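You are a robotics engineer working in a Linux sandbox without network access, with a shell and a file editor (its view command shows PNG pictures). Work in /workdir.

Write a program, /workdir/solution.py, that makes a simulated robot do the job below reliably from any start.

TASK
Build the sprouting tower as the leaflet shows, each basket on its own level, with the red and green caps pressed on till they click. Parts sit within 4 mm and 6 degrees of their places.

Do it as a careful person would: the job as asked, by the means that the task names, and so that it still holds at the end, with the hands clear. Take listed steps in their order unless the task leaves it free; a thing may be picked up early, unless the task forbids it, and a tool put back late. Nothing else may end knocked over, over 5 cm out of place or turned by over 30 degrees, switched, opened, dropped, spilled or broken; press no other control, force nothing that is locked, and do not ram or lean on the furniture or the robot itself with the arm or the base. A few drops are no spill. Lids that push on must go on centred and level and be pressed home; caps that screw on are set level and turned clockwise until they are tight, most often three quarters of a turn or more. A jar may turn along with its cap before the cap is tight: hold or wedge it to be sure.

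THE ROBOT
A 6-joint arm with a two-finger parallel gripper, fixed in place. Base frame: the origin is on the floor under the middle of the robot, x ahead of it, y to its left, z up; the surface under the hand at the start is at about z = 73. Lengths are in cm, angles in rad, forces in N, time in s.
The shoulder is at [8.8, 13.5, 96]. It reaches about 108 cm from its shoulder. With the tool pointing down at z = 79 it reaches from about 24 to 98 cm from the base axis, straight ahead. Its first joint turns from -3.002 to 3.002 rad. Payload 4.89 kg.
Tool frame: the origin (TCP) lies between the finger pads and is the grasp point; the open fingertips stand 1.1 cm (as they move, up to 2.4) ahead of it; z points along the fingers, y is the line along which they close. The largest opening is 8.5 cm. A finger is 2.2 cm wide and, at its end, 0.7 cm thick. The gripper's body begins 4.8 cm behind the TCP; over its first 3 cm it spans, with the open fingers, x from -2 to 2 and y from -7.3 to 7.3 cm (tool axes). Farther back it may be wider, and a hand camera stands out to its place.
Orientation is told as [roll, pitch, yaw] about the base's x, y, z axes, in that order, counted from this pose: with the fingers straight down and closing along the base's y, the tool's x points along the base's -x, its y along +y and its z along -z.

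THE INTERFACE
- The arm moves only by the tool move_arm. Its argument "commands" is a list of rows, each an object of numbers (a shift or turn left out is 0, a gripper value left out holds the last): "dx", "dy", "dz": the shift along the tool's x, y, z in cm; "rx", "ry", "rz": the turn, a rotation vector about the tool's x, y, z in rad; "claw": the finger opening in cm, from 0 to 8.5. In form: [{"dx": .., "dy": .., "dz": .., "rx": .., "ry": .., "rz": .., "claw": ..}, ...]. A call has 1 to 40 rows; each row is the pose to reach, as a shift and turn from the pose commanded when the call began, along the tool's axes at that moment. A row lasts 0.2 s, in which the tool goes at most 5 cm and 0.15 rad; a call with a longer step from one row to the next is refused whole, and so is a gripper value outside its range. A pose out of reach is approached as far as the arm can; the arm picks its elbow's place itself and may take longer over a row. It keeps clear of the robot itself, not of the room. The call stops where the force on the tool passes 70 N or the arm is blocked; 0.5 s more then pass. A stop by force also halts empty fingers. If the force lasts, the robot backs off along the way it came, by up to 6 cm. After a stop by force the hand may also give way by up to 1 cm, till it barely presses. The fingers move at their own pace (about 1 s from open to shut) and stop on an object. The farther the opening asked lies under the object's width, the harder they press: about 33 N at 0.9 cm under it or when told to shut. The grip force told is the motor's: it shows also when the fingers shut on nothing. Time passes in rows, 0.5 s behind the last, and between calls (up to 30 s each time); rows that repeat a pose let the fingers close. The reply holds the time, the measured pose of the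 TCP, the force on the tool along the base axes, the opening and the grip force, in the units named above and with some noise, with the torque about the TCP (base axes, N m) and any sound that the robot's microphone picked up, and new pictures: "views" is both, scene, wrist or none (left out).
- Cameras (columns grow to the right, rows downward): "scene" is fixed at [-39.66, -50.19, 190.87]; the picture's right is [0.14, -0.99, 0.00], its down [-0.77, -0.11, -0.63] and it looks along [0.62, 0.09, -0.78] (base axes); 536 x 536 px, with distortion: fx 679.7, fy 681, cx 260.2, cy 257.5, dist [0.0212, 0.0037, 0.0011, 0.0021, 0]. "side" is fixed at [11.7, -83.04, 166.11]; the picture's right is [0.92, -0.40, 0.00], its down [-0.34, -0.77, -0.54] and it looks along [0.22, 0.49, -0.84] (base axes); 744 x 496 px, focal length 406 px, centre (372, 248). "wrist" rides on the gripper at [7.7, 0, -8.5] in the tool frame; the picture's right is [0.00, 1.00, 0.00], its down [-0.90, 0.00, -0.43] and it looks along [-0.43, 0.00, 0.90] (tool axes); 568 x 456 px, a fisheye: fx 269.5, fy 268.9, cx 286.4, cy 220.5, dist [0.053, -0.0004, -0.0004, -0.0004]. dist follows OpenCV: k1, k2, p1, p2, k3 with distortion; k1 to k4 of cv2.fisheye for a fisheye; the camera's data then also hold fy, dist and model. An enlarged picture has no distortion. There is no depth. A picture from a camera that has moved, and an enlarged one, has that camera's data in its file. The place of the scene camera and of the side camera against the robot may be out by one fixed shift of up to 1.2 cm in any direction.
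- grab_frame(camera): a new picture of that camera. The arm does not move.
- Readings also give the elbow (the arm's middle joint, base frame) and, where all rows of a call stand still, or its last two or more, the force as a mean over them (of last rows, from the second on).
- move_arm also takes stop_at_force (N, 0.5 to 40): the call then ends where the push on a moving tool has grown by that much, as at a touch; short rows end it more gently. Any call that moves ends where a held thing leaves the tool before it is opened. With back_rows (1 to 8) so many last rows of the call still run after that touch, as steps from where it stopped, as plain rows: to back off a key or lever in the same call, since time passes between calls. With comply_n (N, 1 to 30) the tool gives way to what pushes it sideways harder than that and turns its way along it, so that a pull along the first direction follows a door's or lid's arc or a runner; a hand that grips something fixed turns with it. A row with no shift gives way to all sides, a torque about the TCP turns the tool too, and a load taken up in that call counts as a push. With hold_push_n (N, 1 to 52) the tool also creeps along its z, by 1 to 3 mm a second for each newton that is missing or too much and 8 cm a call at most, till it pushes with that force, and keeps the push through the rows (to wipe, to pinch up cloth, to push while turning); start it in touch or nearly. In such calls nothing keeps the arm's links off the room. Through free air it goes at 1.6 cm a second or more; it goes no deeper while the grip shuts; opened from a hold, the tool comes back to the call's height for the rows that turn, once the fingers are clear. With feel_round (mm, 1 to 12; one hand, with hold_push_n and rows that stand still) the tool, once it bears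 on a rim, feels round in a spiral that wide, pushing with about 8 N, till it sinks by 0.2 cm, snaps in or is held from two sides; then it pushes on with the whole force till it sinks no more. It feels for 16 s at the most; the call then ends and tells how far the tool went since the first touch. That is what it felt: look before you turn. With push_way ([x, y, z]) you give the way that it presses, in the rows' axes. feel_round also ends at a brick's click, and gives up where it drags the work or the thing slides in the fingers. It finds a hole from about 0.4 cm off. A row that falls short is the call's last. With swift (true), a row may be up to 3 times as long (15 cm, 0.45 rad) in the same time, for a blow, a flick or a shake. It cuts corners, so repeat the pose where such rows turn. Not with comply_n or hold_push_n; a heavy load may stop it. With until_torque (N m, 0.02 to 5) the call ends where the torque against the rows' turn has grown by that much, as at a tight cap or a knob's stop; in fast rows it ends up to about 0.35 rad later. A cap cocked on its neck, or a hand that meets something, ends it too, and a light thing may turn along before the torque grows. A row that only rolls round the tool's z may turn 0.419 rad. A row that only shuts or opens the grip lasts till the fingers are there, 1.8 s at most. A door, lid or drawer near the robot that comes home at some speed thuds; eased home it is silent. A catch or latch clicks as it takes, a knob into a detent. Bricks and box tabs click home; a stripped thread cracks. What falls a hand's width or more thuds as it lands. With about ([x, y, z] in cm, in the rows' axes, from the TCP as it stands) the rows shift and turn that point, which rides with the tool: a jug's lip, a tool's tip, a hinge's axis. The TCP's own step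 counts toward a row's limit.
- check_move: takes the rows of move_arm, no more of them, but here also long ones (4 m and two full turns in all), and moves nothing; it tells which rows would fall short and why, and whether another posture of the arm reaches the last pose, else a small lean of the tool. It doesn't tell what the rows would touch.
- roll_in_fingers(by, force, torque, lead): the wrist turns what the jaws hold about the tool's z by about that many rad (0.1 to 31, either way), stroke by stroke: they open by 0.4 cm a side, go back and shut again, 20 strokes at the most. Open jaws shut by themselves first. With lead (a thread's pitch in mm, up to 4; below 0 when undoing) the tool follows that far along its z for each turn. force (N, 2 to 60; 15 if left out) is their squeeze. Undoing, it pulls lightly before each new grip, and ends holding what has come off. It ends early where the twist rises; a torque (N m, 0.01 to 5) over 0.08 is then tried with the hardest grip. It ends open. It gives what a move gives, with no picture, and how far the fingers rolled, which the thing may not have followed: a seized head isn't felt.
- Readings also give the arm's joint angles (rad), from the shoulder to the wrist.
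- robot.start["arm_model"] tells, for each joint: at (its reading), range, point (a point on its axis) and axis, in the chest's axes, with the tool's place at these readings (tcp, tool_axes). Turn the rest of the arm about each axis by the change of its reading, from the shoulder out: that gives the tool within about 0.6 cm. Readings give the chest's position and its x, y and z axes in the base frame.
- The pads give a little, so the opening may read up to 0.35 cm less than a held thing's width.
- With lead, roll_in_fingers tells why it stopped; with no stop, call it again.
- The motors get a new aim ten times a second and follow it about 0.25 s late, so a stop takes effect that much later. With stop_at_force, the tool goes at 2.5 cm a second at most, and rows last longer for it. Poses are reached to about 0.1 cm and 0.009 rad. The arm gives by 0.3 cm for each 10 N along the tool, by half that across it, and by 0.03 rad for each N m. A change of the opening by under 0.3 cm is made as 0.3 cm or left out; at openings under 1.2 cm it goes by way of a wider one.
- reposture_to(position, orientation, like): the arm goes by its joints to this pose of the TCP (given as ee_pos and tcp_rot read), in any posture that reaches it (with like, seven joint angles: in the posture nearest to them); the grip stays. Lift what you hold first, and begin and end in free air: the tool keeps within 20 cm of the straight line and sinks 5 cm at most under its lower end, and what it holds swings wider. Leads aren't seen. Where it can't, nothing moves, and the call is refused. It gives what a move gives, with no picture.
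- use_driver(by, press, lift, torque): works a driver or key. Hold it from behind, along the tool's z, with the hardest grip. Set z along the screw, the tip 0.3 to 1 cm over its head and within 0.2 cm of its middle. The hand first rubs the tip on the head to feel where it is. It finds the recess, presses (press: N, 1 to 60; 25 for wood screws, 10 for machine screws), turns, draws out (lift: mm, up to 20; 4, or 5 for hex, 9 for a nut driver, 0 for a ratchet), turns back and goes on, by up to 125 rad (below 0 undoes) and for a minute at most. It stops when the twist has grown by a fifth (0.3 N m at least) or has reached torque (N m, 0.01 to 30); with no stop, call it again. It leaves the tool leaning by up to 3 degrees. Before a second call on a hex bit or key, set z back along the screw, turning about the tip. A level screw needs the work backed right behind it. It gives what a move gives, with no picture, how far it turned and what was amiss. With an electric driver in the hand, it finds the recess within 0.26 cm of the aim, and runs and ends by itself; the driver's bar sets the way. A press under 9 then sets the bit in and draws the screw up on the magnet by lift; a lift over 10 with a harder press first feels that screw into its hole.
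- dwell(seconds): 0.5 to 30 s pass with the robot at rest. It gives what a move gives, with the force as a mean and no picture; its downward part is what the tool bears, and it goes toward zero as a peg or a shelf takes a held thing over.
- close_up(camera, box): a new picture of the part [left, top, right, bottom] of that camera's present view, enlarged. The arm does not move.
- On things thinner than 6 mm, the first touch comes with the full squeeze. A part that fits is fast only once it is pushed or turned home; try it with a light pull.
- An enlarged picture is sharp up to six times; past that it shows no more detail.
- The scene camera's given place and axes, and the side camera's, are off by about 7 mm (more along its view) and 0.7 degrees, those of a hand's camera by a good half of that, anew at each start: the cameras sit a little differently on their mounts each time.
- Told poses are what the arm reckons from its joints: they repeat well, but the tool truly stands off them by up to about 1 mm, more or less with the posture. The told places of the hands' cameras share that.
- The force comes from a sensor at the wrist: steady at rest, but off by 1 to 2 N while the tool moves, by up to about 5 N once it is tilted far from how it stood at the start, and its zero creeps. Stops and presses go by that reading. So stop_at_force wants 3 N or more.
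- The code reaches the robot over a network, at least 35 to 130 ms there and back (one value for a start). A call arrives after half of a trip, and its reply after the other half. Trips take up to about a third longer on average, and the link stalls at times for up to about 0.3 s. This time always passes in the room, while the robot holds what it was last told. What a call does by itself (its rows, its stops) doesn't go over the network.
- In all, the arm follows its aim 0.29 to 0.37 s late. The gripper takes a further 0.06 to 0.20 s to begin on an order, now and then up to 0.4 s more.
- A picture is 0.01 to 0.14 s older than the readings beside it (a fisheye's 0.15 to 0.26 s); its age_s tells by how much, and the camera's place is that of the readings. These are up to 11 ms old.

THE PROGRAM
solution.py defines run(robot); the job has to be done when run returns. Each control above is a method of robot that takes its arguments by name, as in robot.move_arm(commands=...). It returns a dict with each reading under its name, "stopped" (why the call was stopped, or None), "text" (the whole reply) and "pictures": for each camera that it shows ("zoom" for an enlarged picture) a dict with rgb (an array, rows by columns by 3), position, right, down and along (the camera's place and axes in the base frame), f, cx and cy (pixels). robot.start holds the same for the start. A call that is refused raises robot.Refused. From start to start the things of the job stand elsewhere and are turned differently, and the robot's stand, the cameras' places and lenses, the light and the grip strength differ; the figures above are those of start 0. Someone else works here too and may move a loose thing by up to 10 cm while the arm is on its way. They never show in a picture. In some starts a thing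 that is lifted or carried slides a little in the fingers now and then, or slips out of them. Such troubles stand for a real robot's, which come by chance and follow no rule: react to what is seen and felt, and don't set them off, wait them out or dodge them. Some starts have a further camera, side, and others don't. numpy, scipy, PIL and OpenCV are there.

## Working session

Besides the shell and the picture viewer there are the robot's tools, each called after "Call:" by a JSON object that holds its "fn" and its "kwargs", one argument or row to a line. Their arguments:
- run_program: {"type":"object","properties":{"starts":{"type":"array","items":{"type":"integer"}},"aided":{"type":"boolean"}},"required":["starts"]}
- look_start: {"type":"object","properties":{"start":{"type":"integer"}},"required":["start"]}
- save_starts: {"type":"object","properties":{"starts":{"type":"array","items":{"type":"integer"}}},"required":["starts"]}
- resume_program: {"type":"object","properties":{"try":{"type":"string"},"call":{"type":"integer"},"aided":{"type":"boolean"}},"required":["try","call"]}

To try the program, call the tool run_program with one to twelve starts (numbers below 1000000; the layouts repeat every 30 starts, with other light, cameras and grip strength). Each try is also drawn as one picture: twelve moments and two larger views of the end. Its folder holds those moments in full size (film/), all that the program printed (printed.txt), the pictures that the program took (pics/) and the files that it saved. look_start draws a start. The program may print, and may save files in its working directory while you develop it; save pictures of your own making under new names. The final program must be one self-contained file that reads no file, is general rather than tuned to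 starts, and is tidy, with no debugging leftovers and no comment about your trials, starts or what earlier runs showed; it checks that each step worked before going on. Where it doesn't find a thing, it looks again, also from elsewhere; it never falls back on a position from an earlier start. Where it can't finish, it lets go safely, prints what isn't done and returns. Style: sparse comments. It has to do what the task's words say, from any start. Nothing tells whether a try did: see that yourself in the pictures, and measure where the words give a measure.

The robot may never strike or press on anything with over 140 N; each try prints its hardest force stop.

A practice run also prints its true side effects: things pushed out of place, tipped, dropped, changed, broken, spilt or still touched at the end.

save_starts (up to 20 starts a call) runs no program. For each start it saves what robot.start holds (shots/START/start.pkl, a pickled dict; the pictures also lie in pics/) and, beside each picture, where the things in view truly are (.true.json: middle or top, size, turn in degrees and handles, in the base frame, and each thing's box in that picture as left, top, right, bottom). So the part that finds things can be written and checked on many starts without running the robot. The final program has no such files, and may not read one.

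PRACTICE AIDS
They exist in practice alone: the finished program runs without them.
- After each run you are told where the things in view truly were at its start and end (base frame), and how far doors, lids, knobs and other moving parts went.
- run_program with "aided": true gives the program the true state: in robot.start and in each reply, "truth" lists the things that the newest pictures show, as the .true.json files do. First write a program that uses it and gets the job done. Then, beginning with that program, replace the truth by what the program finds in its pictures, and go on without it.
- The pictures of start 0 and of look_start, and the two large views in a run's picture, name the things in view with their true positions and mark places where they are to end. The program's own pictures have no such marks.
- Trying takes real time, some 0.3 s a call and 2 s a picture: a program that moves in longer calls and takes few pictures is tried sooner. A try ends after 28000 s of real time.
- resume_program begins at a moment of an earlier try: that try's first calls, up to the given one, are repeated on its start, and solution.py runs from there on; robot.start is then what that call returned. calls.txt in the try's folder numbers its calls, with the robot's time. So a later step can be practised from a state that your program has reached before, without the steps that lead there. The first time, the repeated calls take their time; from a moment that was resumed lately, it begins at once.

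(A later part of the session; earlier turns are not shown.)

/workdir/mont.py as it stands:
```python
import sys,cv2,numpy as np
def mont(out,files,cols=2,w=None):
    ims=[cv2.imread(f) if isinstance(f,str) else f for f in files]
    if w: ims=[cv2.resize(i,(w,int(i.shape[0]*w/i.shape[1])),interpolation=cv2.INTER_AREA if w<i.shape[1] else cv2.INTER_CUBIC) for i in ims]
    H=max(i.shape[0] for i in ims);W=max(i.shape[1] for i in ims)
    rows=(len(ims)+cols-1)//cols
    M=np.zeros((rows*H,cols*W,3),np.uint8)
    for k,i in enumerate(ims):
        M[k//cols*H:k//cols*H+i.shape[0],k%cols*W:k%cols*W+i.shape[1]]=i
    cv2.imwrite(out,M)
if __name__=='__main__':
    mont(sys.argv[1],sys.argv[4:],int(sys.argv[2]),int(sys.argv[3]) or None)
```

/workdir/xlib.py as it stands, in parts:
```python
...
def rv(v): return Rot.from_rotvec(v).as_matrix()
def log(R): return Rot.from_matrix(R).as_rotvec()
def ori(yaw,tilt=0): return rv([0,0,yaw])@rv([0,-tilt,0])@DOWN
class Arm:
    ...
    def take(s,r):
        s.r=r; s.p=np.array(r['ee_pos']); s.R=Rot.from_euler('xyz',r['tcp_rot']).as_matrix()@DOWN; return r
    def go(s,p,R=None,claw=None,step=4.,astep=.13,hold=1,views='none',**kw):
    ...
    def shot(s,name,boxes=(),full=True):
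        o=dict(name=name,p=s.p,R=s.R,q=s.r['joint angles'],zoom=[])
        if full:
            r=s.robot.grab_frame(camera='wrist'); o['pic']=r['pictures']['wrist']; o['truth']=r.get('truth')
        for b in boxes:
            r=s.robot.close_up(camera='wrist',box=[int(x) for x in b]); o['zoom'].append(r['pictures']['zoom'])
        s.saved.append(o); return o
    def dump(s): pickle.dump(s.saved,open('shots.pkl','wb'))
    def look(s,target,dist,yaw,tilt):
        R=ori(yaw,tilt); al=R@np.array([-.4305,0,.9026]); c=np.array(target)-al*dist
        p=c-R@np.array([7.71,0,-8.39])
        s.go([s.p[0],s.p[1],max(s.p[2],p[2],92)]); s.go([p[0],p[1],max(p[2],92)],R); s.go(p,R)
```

View /workdir/tmp/a.png

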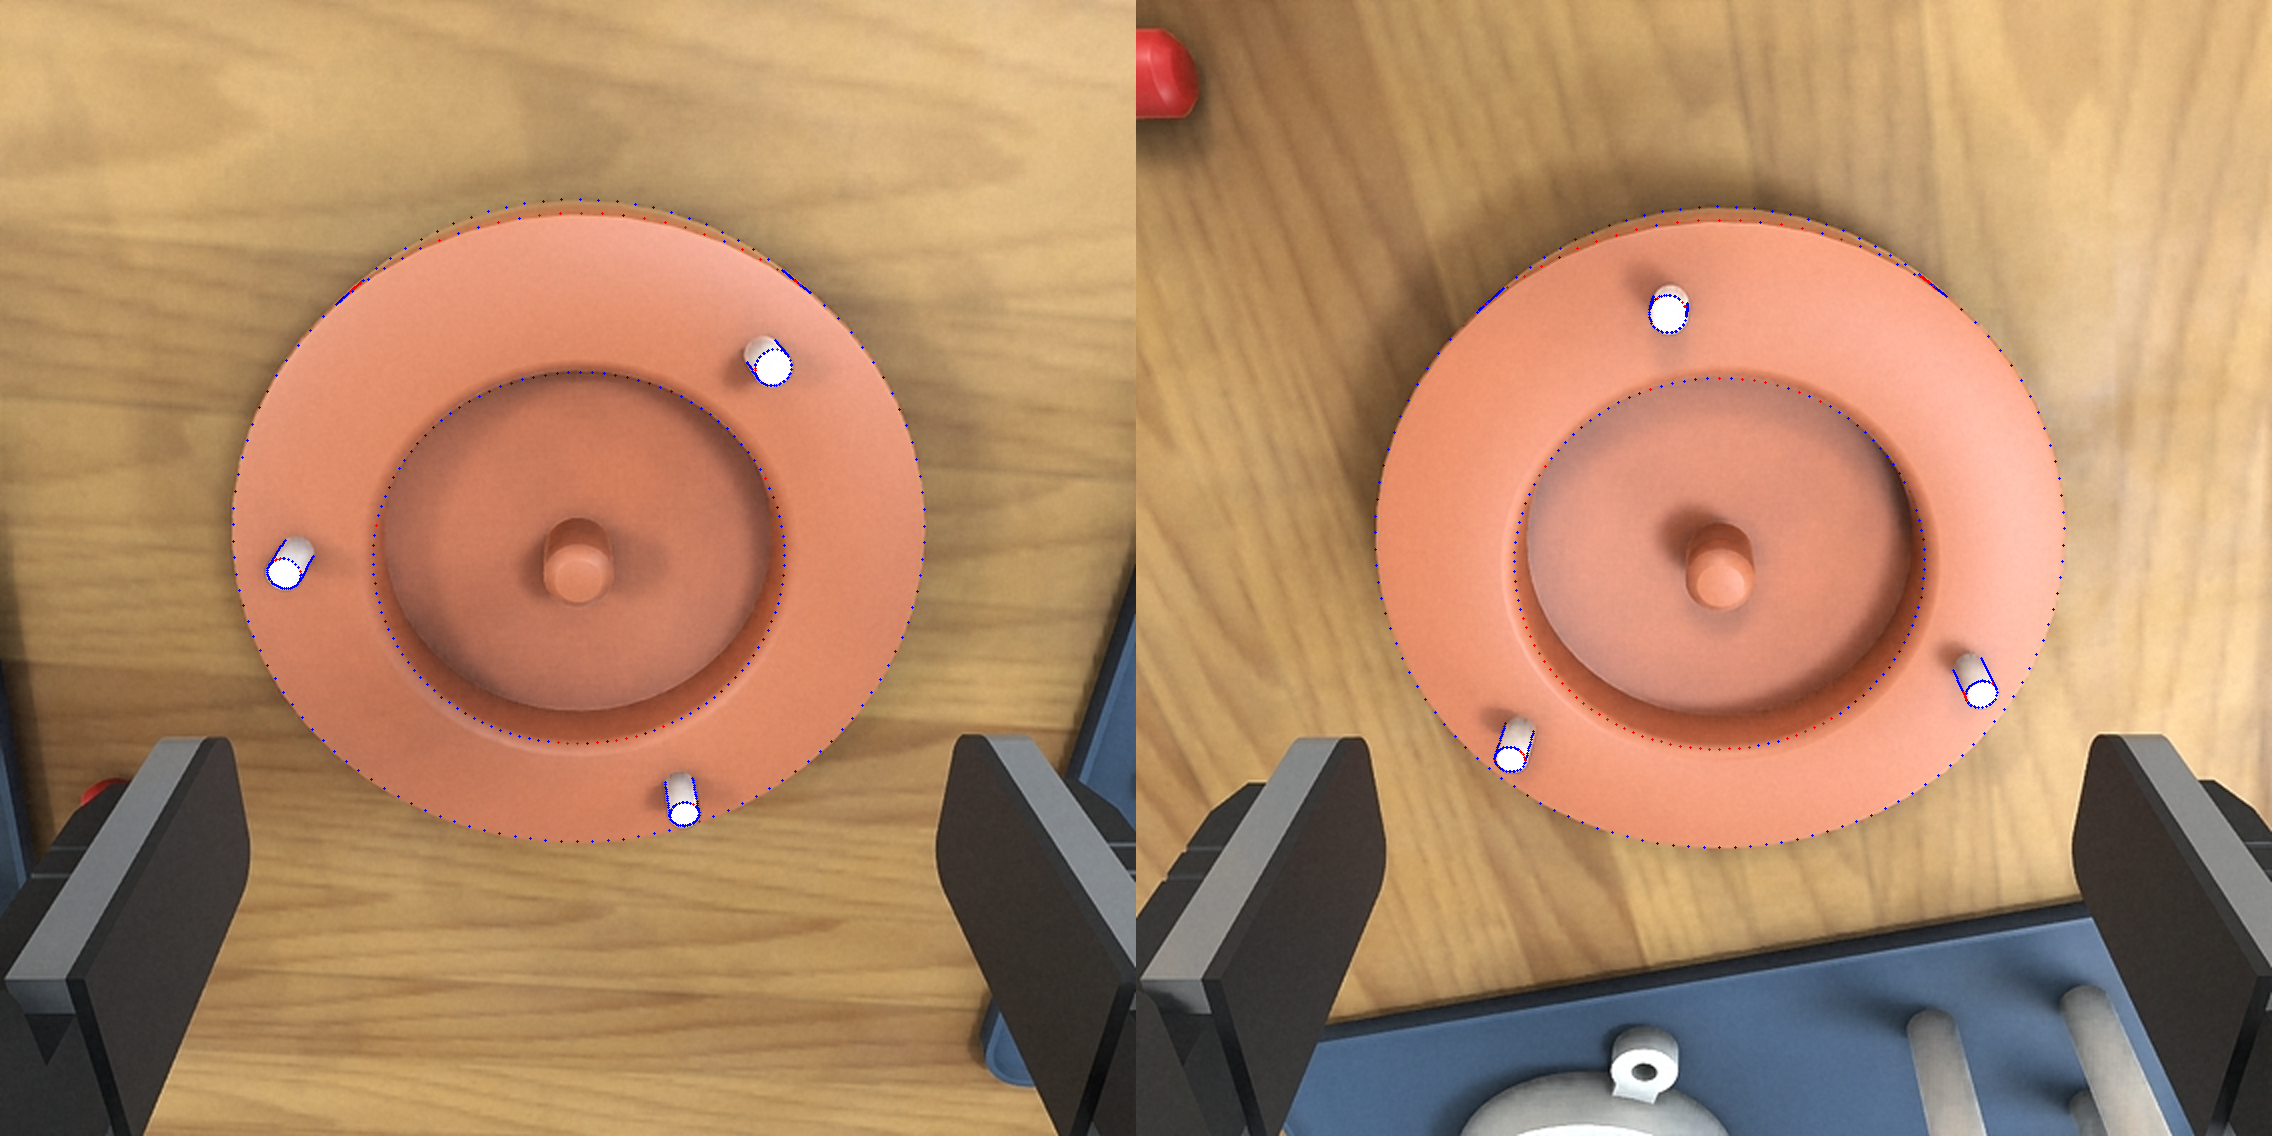

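```bash
cd /workdir; cat > ex2.py <<'E'
def proj(pic,P):
    q=np.array([pic['right'],pic['down'],pic['along']])@(np.array(P)-pic['position']); return q[:2]/q[2]*pic['f']+[pic['cx'],pic['cy']]
def run(robot):
    a=Arm(robot)
    T=robot.start['truth']; g=lambda n:[np.array(t['centre']) for t in T if n in t['name']]
    B=g('base')[0]
    def box(h,u=286,v=220): return [u-h,v-h,u+h,v+h]
    # noise test: commanded pose tracked from the start
    cp,cR=a.p.copy(),a.R.copy()
    def rel(**row):
        nonlocal cp,cR
        a.take(robot.move_arm(commands=[row,row],views='none'))
        cp=cp+cR@[row.get(k,0) for k in('dx','dy','dz')]; cR=cR@rv([row.get(k,0) for k in('rx','ry','rz')])
        print('rel',row,a.p-cp,log(cR.T@a.R),a.r['joint angles'])
    for row in [dict(dx=2),dict(dx=-2),dict(dx=2),dict(dx=-2),dict(dx=2),dict(dx=-2),dict(dx=.05),dict(dx=.05),dict(dx=.05),dict(dx=-.1),dict(dy=.2),dict(dy=-.2),dict(dz=.5),dict(dz=.5),dict(dz=.5),dict(dz=-1.5),dict(rz=.1),dict(rz=-.1),dict(rz=.1),dict(rz=-.1),dict(rx=.003),dict(rx=.003),dict(rx=-.006),dict(ry=.02),dict(ry=-.02),dict(dx=0),dict(dx=0)]:
        rel(**row)
    a.go([50,-35,100],ori(0.1))
    for w,R in ((8.5,ori(.1)),(3,ori(.1)),(3,ori(1.7))):
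        a.go(a.p,R,claw=w,hold=3)
        u,v=proj(robot.start['pictures']['scene'],a.p+[0,0,7])
        robot.close_up(camera='scene',box=[int(x) for x in box(65,u,v)])
    a.go(a.p,ori(0),claw=8.5)
    a.look(B,24,-.7,.6); a.shot('base',[box(105),box(40,210,220),box(40,286,220),box(40,360,220)],False)
    a.look(B,24,-1.5,.5); a.shot('base',[box(105)],False)
    D=np.array([71.75,0.2,74.6])
    for n,P,d,h,views in [('dish',D,20,100,[(-1.7,.6),(-2.4,.5)]),('long',g('long')[0],24,80,[(-.7,.7),(0.5,.7)]),('short',g('short')[1],24,70,[(-1.,.6),(-1.6,.6)]),('wheatgrass',g('wheatgrass')[0],22,70,[(0,.6)]),('cabbage',g('cabbage')[0],22,70,[(-2,.6)]),('grain',g('grain')[0],22,70,[(-2.2,.6)]),('dome',g('dome')[0],24,80,[(-1.5,.6),(-.5,.6)]),('siphon',g('siphon')[1],20,38,[(-2.3,.4),(.6,.3)]),('post cap',g('post cap')[0],22,38,[(.5,0.4),(-2.8,.2)])]:
        for yaw,tilt in views:
            a.go([a.p[0],a.p[1],95]); a.go(a.p,ori(-1))
            a.look(P,d,yaw,tilt); a.shot(n,[box(h)],False)
    a.dump()
E
cat xlib.py ex2.py > solution.py
```

```text
(no output)
```

Call:
{"fn": "run_program", "kwargs": {
  "starts": [0],
  "aided": true
}}

```text
start 0: the program ran to its end; ended at 202 s after 136 calls; force stops 0; side effects: none; picture: runs/004_start0/film.png
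truly, at the start (base frame, cm): sprouting tower base middle [46.5, -30.9, 75.3], turned 13.0 degrees; wheatgrass basket middle [28.4, -71.6, 76.3], turned 178.0 degrees; long post middle [54.2, -9.8, 79.1], turned -133.0 degrees; long post middle [58.1, -13.6, 79.1], turned -133.0 degrees; long post middle [57.9, -5.8, 79.1], turned -133.0 degrees; sprouting dish middle [70.8, -0.8, 74.6], turned -133.0 degrees; red cabbage basket middle [29.2, -45.2, 76.3], turned 150.0 degrees; short post middle [88.8, -11.0, 78.0], turned -133.0 degrees; short post middle [84.9, -7.2, 78.0], turned -133.0 degrees; short post middle [85.1, -15.0, 78.0], turned -133.0 degrees; sprouting dish middle [72.7, -20.5, 74.6], turned -133.0 degrees; wheat grain basket middle [39.9, -57.7, 76.3], turned -136.0 degrees; clear dome middle [14.1, -51.3, 77.7], turned -61.0 degrees; siphon cap middle [14.3, -64.4, 74.4], turned 109.0 degrees; siphon cap middle [44.3, -48.5, 73.9], turned 35.0 degrees; post cap middle [9.9, -61.4, 74.5], turned -124.0 degrees
truly, at the end (base frame, cm): sprouting tower base middle [46.5, -30.9, 75.3], turned 13.0 degrees; wheatgrass basket middle [28.4, -71.6, 76.3], turned 178.0 degrees; long post middle [54.2, -9.8, 79.1], turned -133.0 degrees; long post middle [58.1, -13.6, 79.1], turned -133.0 degrees; long post middle [57.9, -5.8, 79.1], turned -133.0 degrees; sprouting dish middle [70.8, -0.8, 74.6], turned -133.0 degrees; red cabbage basket middle [29.2, -45.2, 76.3], turned 150.0 degrees; short post middle [88.8, -11.0, 78.0], turned -133.0 degrees; short post middle [84.9, -7.2, 78.0], turned -133.0 degrees; short post middle [85.1, -15.0, 78.0], turned -133.0 degrees; sprouting dish middle [72.7, -20.5, 74.6], turned -133.0 degrees; wheat grain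 basket middle [39.9, -57.7, 76.3], turned -136.0 degrees; clear dome middle [14.1, -51.3, 77.7], turned -61.0 degrees; siphon cap middle [14.3, -64.4, 74.4], turned 109.0 degrees; siphon cap middle [44.3, -48.5, 73.9], turned 35.0 degrees; post cap middle [9.9, -61.4, 74.5], turned -124.0 degrees
.624 -46.67   92.   ] err [5.496 3.55  2.15 ] [0.103 0.416 0.345] t 158.8 F [-0.1, -0.7, 0.3] w 8.53 0.1 None
go [  5.624 -46.67   87.174] err [5.476 3.5   6.956] [0.103 0.416 0.345] t 159.8 F [0.4, -0.5, 0.2] w 8.53 0.0 None
go [ 11.1  -43.17  95.  ] err [-0.01  0.1   0.  ] [0. 0. 0.] t 161.0 F [-0.3, -1.0, -0.1] w 8.53 0.1 None
go [ 11.09 -43.07  95.  ] err [ 0.03 -0.04  0.02] [-0.    -0.004 -0.002] t 162.3 F [0.1, -0.3, -0.2] w 8.53 0.1 None
go [ 11.12 -43.11  95.02] err [ 0.   -0.01  0.  ] [0. 0. 0.] t 163.4 F [0.2, -0.3, 0.0] w 8.53 0.1 None
go [ 47.359 -45.076  92.   ] err [-0.019 -0.044 -0.19 ] [ 0.007 -0.003 -0.001] t 166.5 F [0.3, -1.1, 0.4] w 8.53 0.1 None
go [ 47.359 -45.076  82.449] err [-0.019 -0.064  0.041] [0.001 0.004 0.002] t 168.1 F [0.5, -0.3, 0.1] w 8.53 0.1 None
go [ 47.34 -45.14  95.  ] err [0.01 0.03 0.01] [-0.003 -0.002 -0.   ] t 169.9 F [0.5, -1.2, 0.2] w 8.53 0.2 None
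go [ 47.35 -45.11  95.01] err [ 0.04  0.   -0.02] [-0.    -0.004 -0.003] t 173.0 F [0.2, -0.1, 0.1] w 8.53 0.0 None
go [ 47.39 -45.11  94.99] err [0.   0.01 0.  ] [0. 0. 0.] t 174.1 F [0.4, -0.4, 0.2] w 8.53 0.0 None
go [ 41.234 -50.598  92.   ] err [-0.074  0.078  0.01 ] [-0.006 -0.004  0.005] t 177.7 F [-0.7, -0.1, 0.0] w 8.53 0.0 None
go [ 41.234 -50.598  82.864] err [ 0.026 -0.072 -0.014] [0.003 0.    0.003] t 179.2 F [-0.5, -0.2, 0.2] w 8.53 0.0 None
go [ 41.26 -50.67  95.  ] err [-0.03  0.03 -0.02] [ 0.     0.002 -0.   ] t 181.0 F [-0.1, -0.2, -0.2] w 8.53 0.1 None
go [ 41.23 -50.64  94.98] err [0.06 0.02 0.07] [ 0.003 -0.004 -0.007] t 184.5 F [0.5, 0.0, 0.5] w 8.53 0.1 None
go [ 41.29 -50.62  95.05] err [0.03 0.   0.  ] [0. 0. 0.] t 185.7 F [0.2, -0.3, 0.7] w 8.53 0.1 None
go [  4.558 -64.319  92.   ] err [-0.098  0.139 -0.08 ] [-0.002 -0.003  0.007] t 189.0 F [-1.0, 0.0, 0.0] w 8.53 0.0 None
go [  4.558 -64.319  84.376] err [-0.008 -0.021 -0.016] [ 0.001  0.002 -0.005] t 190.3 F [-1.0, -0.3, 0.2] w 8.53 0.1 None
go [  4.55 -64.34  95.  ] err [ 0.   -0.03  0.08] [0. 0. 0.] t 192.0 F [-0.7, -0.3, -0.8] w 8.53 0.1 None
go [  4.55 -64.37  95.08] err [-0.01 -0.05 -0.03] [ 0.002  0.    -0.   ] t 195.3 F [0.0, 0.0, 0.5] w 8.53 0.0 None
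go [  4.54 -64.42  95.05] err [0. 0. 0.] [0. 0. 0.] t 196.4 F [0.2, -0.1, 0.5] w 8.53 0.1 None
go [ 13.673 -60.059  92.   ] err [0.007 0.069 0.06 ] [-0.001  0.    -0.003] t 200.1 F [0.3, -0.9, 0.2] w 8.53 0.1 None
go [ 13.673 -60.059  85.389] err [-0.013  0.009 -0.059] [ 0.001 -0.001  0.005] t 201.5 F [0.7, -0.7, 0.6] w 8.53 0.1 None
```

```bash
cd /workdir; head -27 runs/004_start0/printed.txt; awk '$0~/err/' runs/004_start0/printed.txt | grep -n -E "err \[ *-?[1-9]" ; python3 mont.py tmp/a.png 3 0 runs/004_start0/pics/00[1-3]_zoom.png; python3 - <<'E'
import pickle,numpy as np,cv2
from mont import mont
S=pickle.load(open('runs/004_start0/shots.pkl','rb'))
Z=[z['rgb'][...,::-1] for s in S for z in s['zoom']]
for z in S[0]['zoom']: print({k:v for k,v in z.items() if k!='rgb'})
mont('tmp/b.png',Z,4,480)
E
```

```text
rel {'dx': 2} [ 0.01   0.02  -0.016] [0. 0. 0.] [-0.215, -0.059, 0.0, 1.801, 1.745, 1.571, -0.215]
rel {'dx': -2} [-0.01  0.   -0.03] [0.    0.002 0.   ] [-0.208, -0.009, 0.0, 1.754, 1.745, 1.571, -0.208]
rel {'dx': 2} [-0.01   0.03  -0.016] [0. 0. 0.] [-0.216, -0.059, 0.0, 1.803, 1.745, 1.571, -0.216]
rel {'dx': -2} [-0.01 -0.03 -0.08] [0.    0.002 0.   ] [-0.208, -0.009, 0.0, 1.756, 1.745, 1.571, -0.208]
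rel {'dx': 2} [ 0.02   0.03  -0.046] [0. 0. 0.] [-0.216, -0.058, 0.0, 1.803, 1.745, 1.571, -0.215]
rel {'dx': -2} [ 0.03 -0.01 -0.02] [0.    0.002 0.   ] [-0.208, -0.009, 0.0, 1.754, 1.745, 1.571, -0.208]
rel {'dx': 0.05} [-0.06 -0.02 -0.01] [0. 0. 0.] [-0.208, -0.012, 0.0, 1.756, 1.745, 1.571, -0.208]
rel {'dx': 0.05} [-0.01 -0.02 -0.02] [0. 0. 0.] [-0.208, -0.012, 0.0, 1.756, 1.745, 1.571, -0.208]
rel {'dx': 0.05} [-0.02 -0.03  0.  ] [0. 0. 0.] [-0.208, -0.014, 0.0, 1.758, 1.745, 1.571, -0.208]
rel {'dx': -0.1} [-0.02  0.   -0.01] [0. 0. 0.] [-0.208, -0.01, 0.0, 1.756, 1.745, 1.571, -0.208]
rel {'dy': 0.2} [-0.04 -0.   -0.01] [0. 0. 0.] [-0.204, -0.012, 0.0, 1.756, 1.745, 1.571, -0.204]
rel {'dy': -0.2} [-0.01 -0.02  0.  ] [0. 0. 0.] [-0.208, -0.012, 0.0, 1.756, 1.745, 1.571, -0.208]
rel {'dz': 0.5} [-0.021 -0.02  -0.02 ] [0.    0.002 0.   ] [-0.208, -0.009, 0.0, 1.766, 1.759, 1.571, -0.208]
rel {'dz': 0.5} [-0.012 -0.02  -0.04 ] [0. 0. 0.] [-0.208, -0.007, 0.0, 1.778, 1.772, 1.571, -0.208]
rel {'dz': 0.5} [-0.023  0.     0.   ] [0.    0.002 0.   ] [-0.208, -0.003, 0.0, 1.787, 1.784, 1.571, -0.208]
rel {'dz': -1.5} [-0.    0.    0.02] [0. 0. 0.] [-0.208, -0.012, 0.0, 1.756, 1.745, 1.571, -0.208]
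rel {'rz': 0.1} [-0.    0.    0.02] [ 0.    -0.     0.003] [-0.208, -0.01, 0.0, 1.756, 1.745, 1.571, -0.105]
rel {'rz': -0.1} [-0.    0.01  0.02] [ 0. -0. -0.] [-0.208, -0.01, 0.0, 1.756, 1.745, 1.571, -0.208]
rel {'rz': 0.1} [-0.    0.01  0.02] [ 0.    -0.    -0.001] [-0.208, -0.01, 0.0, 1.756, 1.745, 1.571, -0.108]
rel {'rz': -0.1} [-0.    0.01  0.02] [-0.    -0.    -0.002] [-0.208, -0.012, 0.0, 1.756, 1.745, 1.571, -0.209]
rel {'rx': 0.003} [-0.    0.01  0.02] [-0.003 -0.    -0.002] [-0.208, -0.012, 0.0, 1.756, 1.745, 1.571, -0.209]
rel {'rx': 0.003} [-0.    0.01  0.03] [ 0.003 -0.    -0.002] [-0.202, -0.012, 0.0, 1.756, 1.749, 1.58, -0.204]
rel {'rx': -0.006} [-0.    0.01  0.03] [-0.    -0.    -0.002] [-0.208, -0.012, 0.0, 1.756, 1.745, 1.571, -0.209]
rel {'ry': 0.02} [0.02 0.   0.02] [ 0.001 -0.002 -0.002] [-0.204, -0.002, 0.0, 1.74, 1.724, 1.576, -0.206]
rel {'ry': -0.02} [0.01 0.01 0.03] [-0.    -0.    -0.002] [-0.208, -0.012, 0.0, 1.756, 1.745, 1.571, -0.209]
rel {'dx': 0} [-0.    0.    0.02] [-0.    -0.    -0.002] [-0.208, -0.01, 0.0, 1.756, 1.745, 1.571, -0.209]
rel {'dx': 0} [-0.    0.    0.02] [-0.    -0.    -0.002] [-0.208, -0.01, 0.0, 1.756, 1.745, 1.571, -0.209]
65:go [  5.624 -46.67   92.   ] err [5.496 3.55  2.15 ] [0.103 0.416 0.345] t 158.8 F [-0.1, -0.7, 0.3] w 8.53 0.1 None
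66:go [  5.624 -46.67   87.174] err [5.476 3.5   6.956] [0.103 0.416 0.345] t 159.8 F [0.4, -0.5, 0.2] w 8.53 0.0 None
{'position': array([ 30.63, -17.47,  87.43]), 'right': array([ 0.646 ,  0.7634, -0.004 ]), 'down': array([ 0.389 , -0.3246,  0.8622]), 'along': array([ 0.6569, -0.5584, -0.5066]), 'f': 664.3, 'cx': 285.0, 'cy': 285.3, 'age_s': 0.244}
{'position': array([ 30.63, -17.47,  87.43]), 'right': array([ 0.646 ,  0.7634, -0.0039]), 'down': array([ 0.389 , -0.3247,  0.8622]), 'along': array([ 0.6569, -0.5584, -0.5066]), 'f': 1755.8, 'cx': 805.9, 'cy': 287.0, 'age_s': 0.224}
{'position': array([ 30.63, -17.47,  87.43]), 'right': array([ 0.646 ,  0.7634, -0.0039]), 'down': array([ 0.3889, -0.3247,  0.8622]), 'along': array([ 0.6569, -0.5583, -0.5066]), 'f': 1883.8, 'cx': 286.4, 'cy': 287.3, 'age_s': 0.228}
{'position': array([ 30.63, -17.47,  87.43]), 'right': array([ 0.646 ,  0.7634, -0.0038]), 'down': array([ 0.3889, -0.3247,  0.8622]), 'along': array([ 0.6569, -0.5583, -0.5066]), 'f': 1765.8, 'cx': -221.1, 'cy': 287.0, 'age_s': 0.241}[ WARN:0@0.008] global loadsave.cpp:275 findDecoder imread_('runs/004_start0/pics/00[1-3]_zoom.png'): can't open/read file: check file path/integrity
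Traceback (most recent call last):
  File "/workdir/mont.py", line 12, in <module>
    mont(sys.argv[1],sys.argv[4:],int(sys.argv[2]),int(sys.argv[3]) or None)
    ~~~~^^^^^^^^^^^^^^^^^^^^^^^^^^^^^^^^^^^^^^^^^^^^^^^^^^^^^^^^^^^^^^^^^^^^
  File "/workdir/mont.py", line 5, in mont
    H=max(i.shape[0] for i in ims);W=max(i.shape[1] for i in ims)
  File "/workdir/mont.py", line 5, in <genexpr>
    H=max(i.shape[0] for i in ims);W=max(i.shape[1] for i in ims)
          ^^^^^^^
AttributeError: 'NoneType' object has no attribute 'shape'
```

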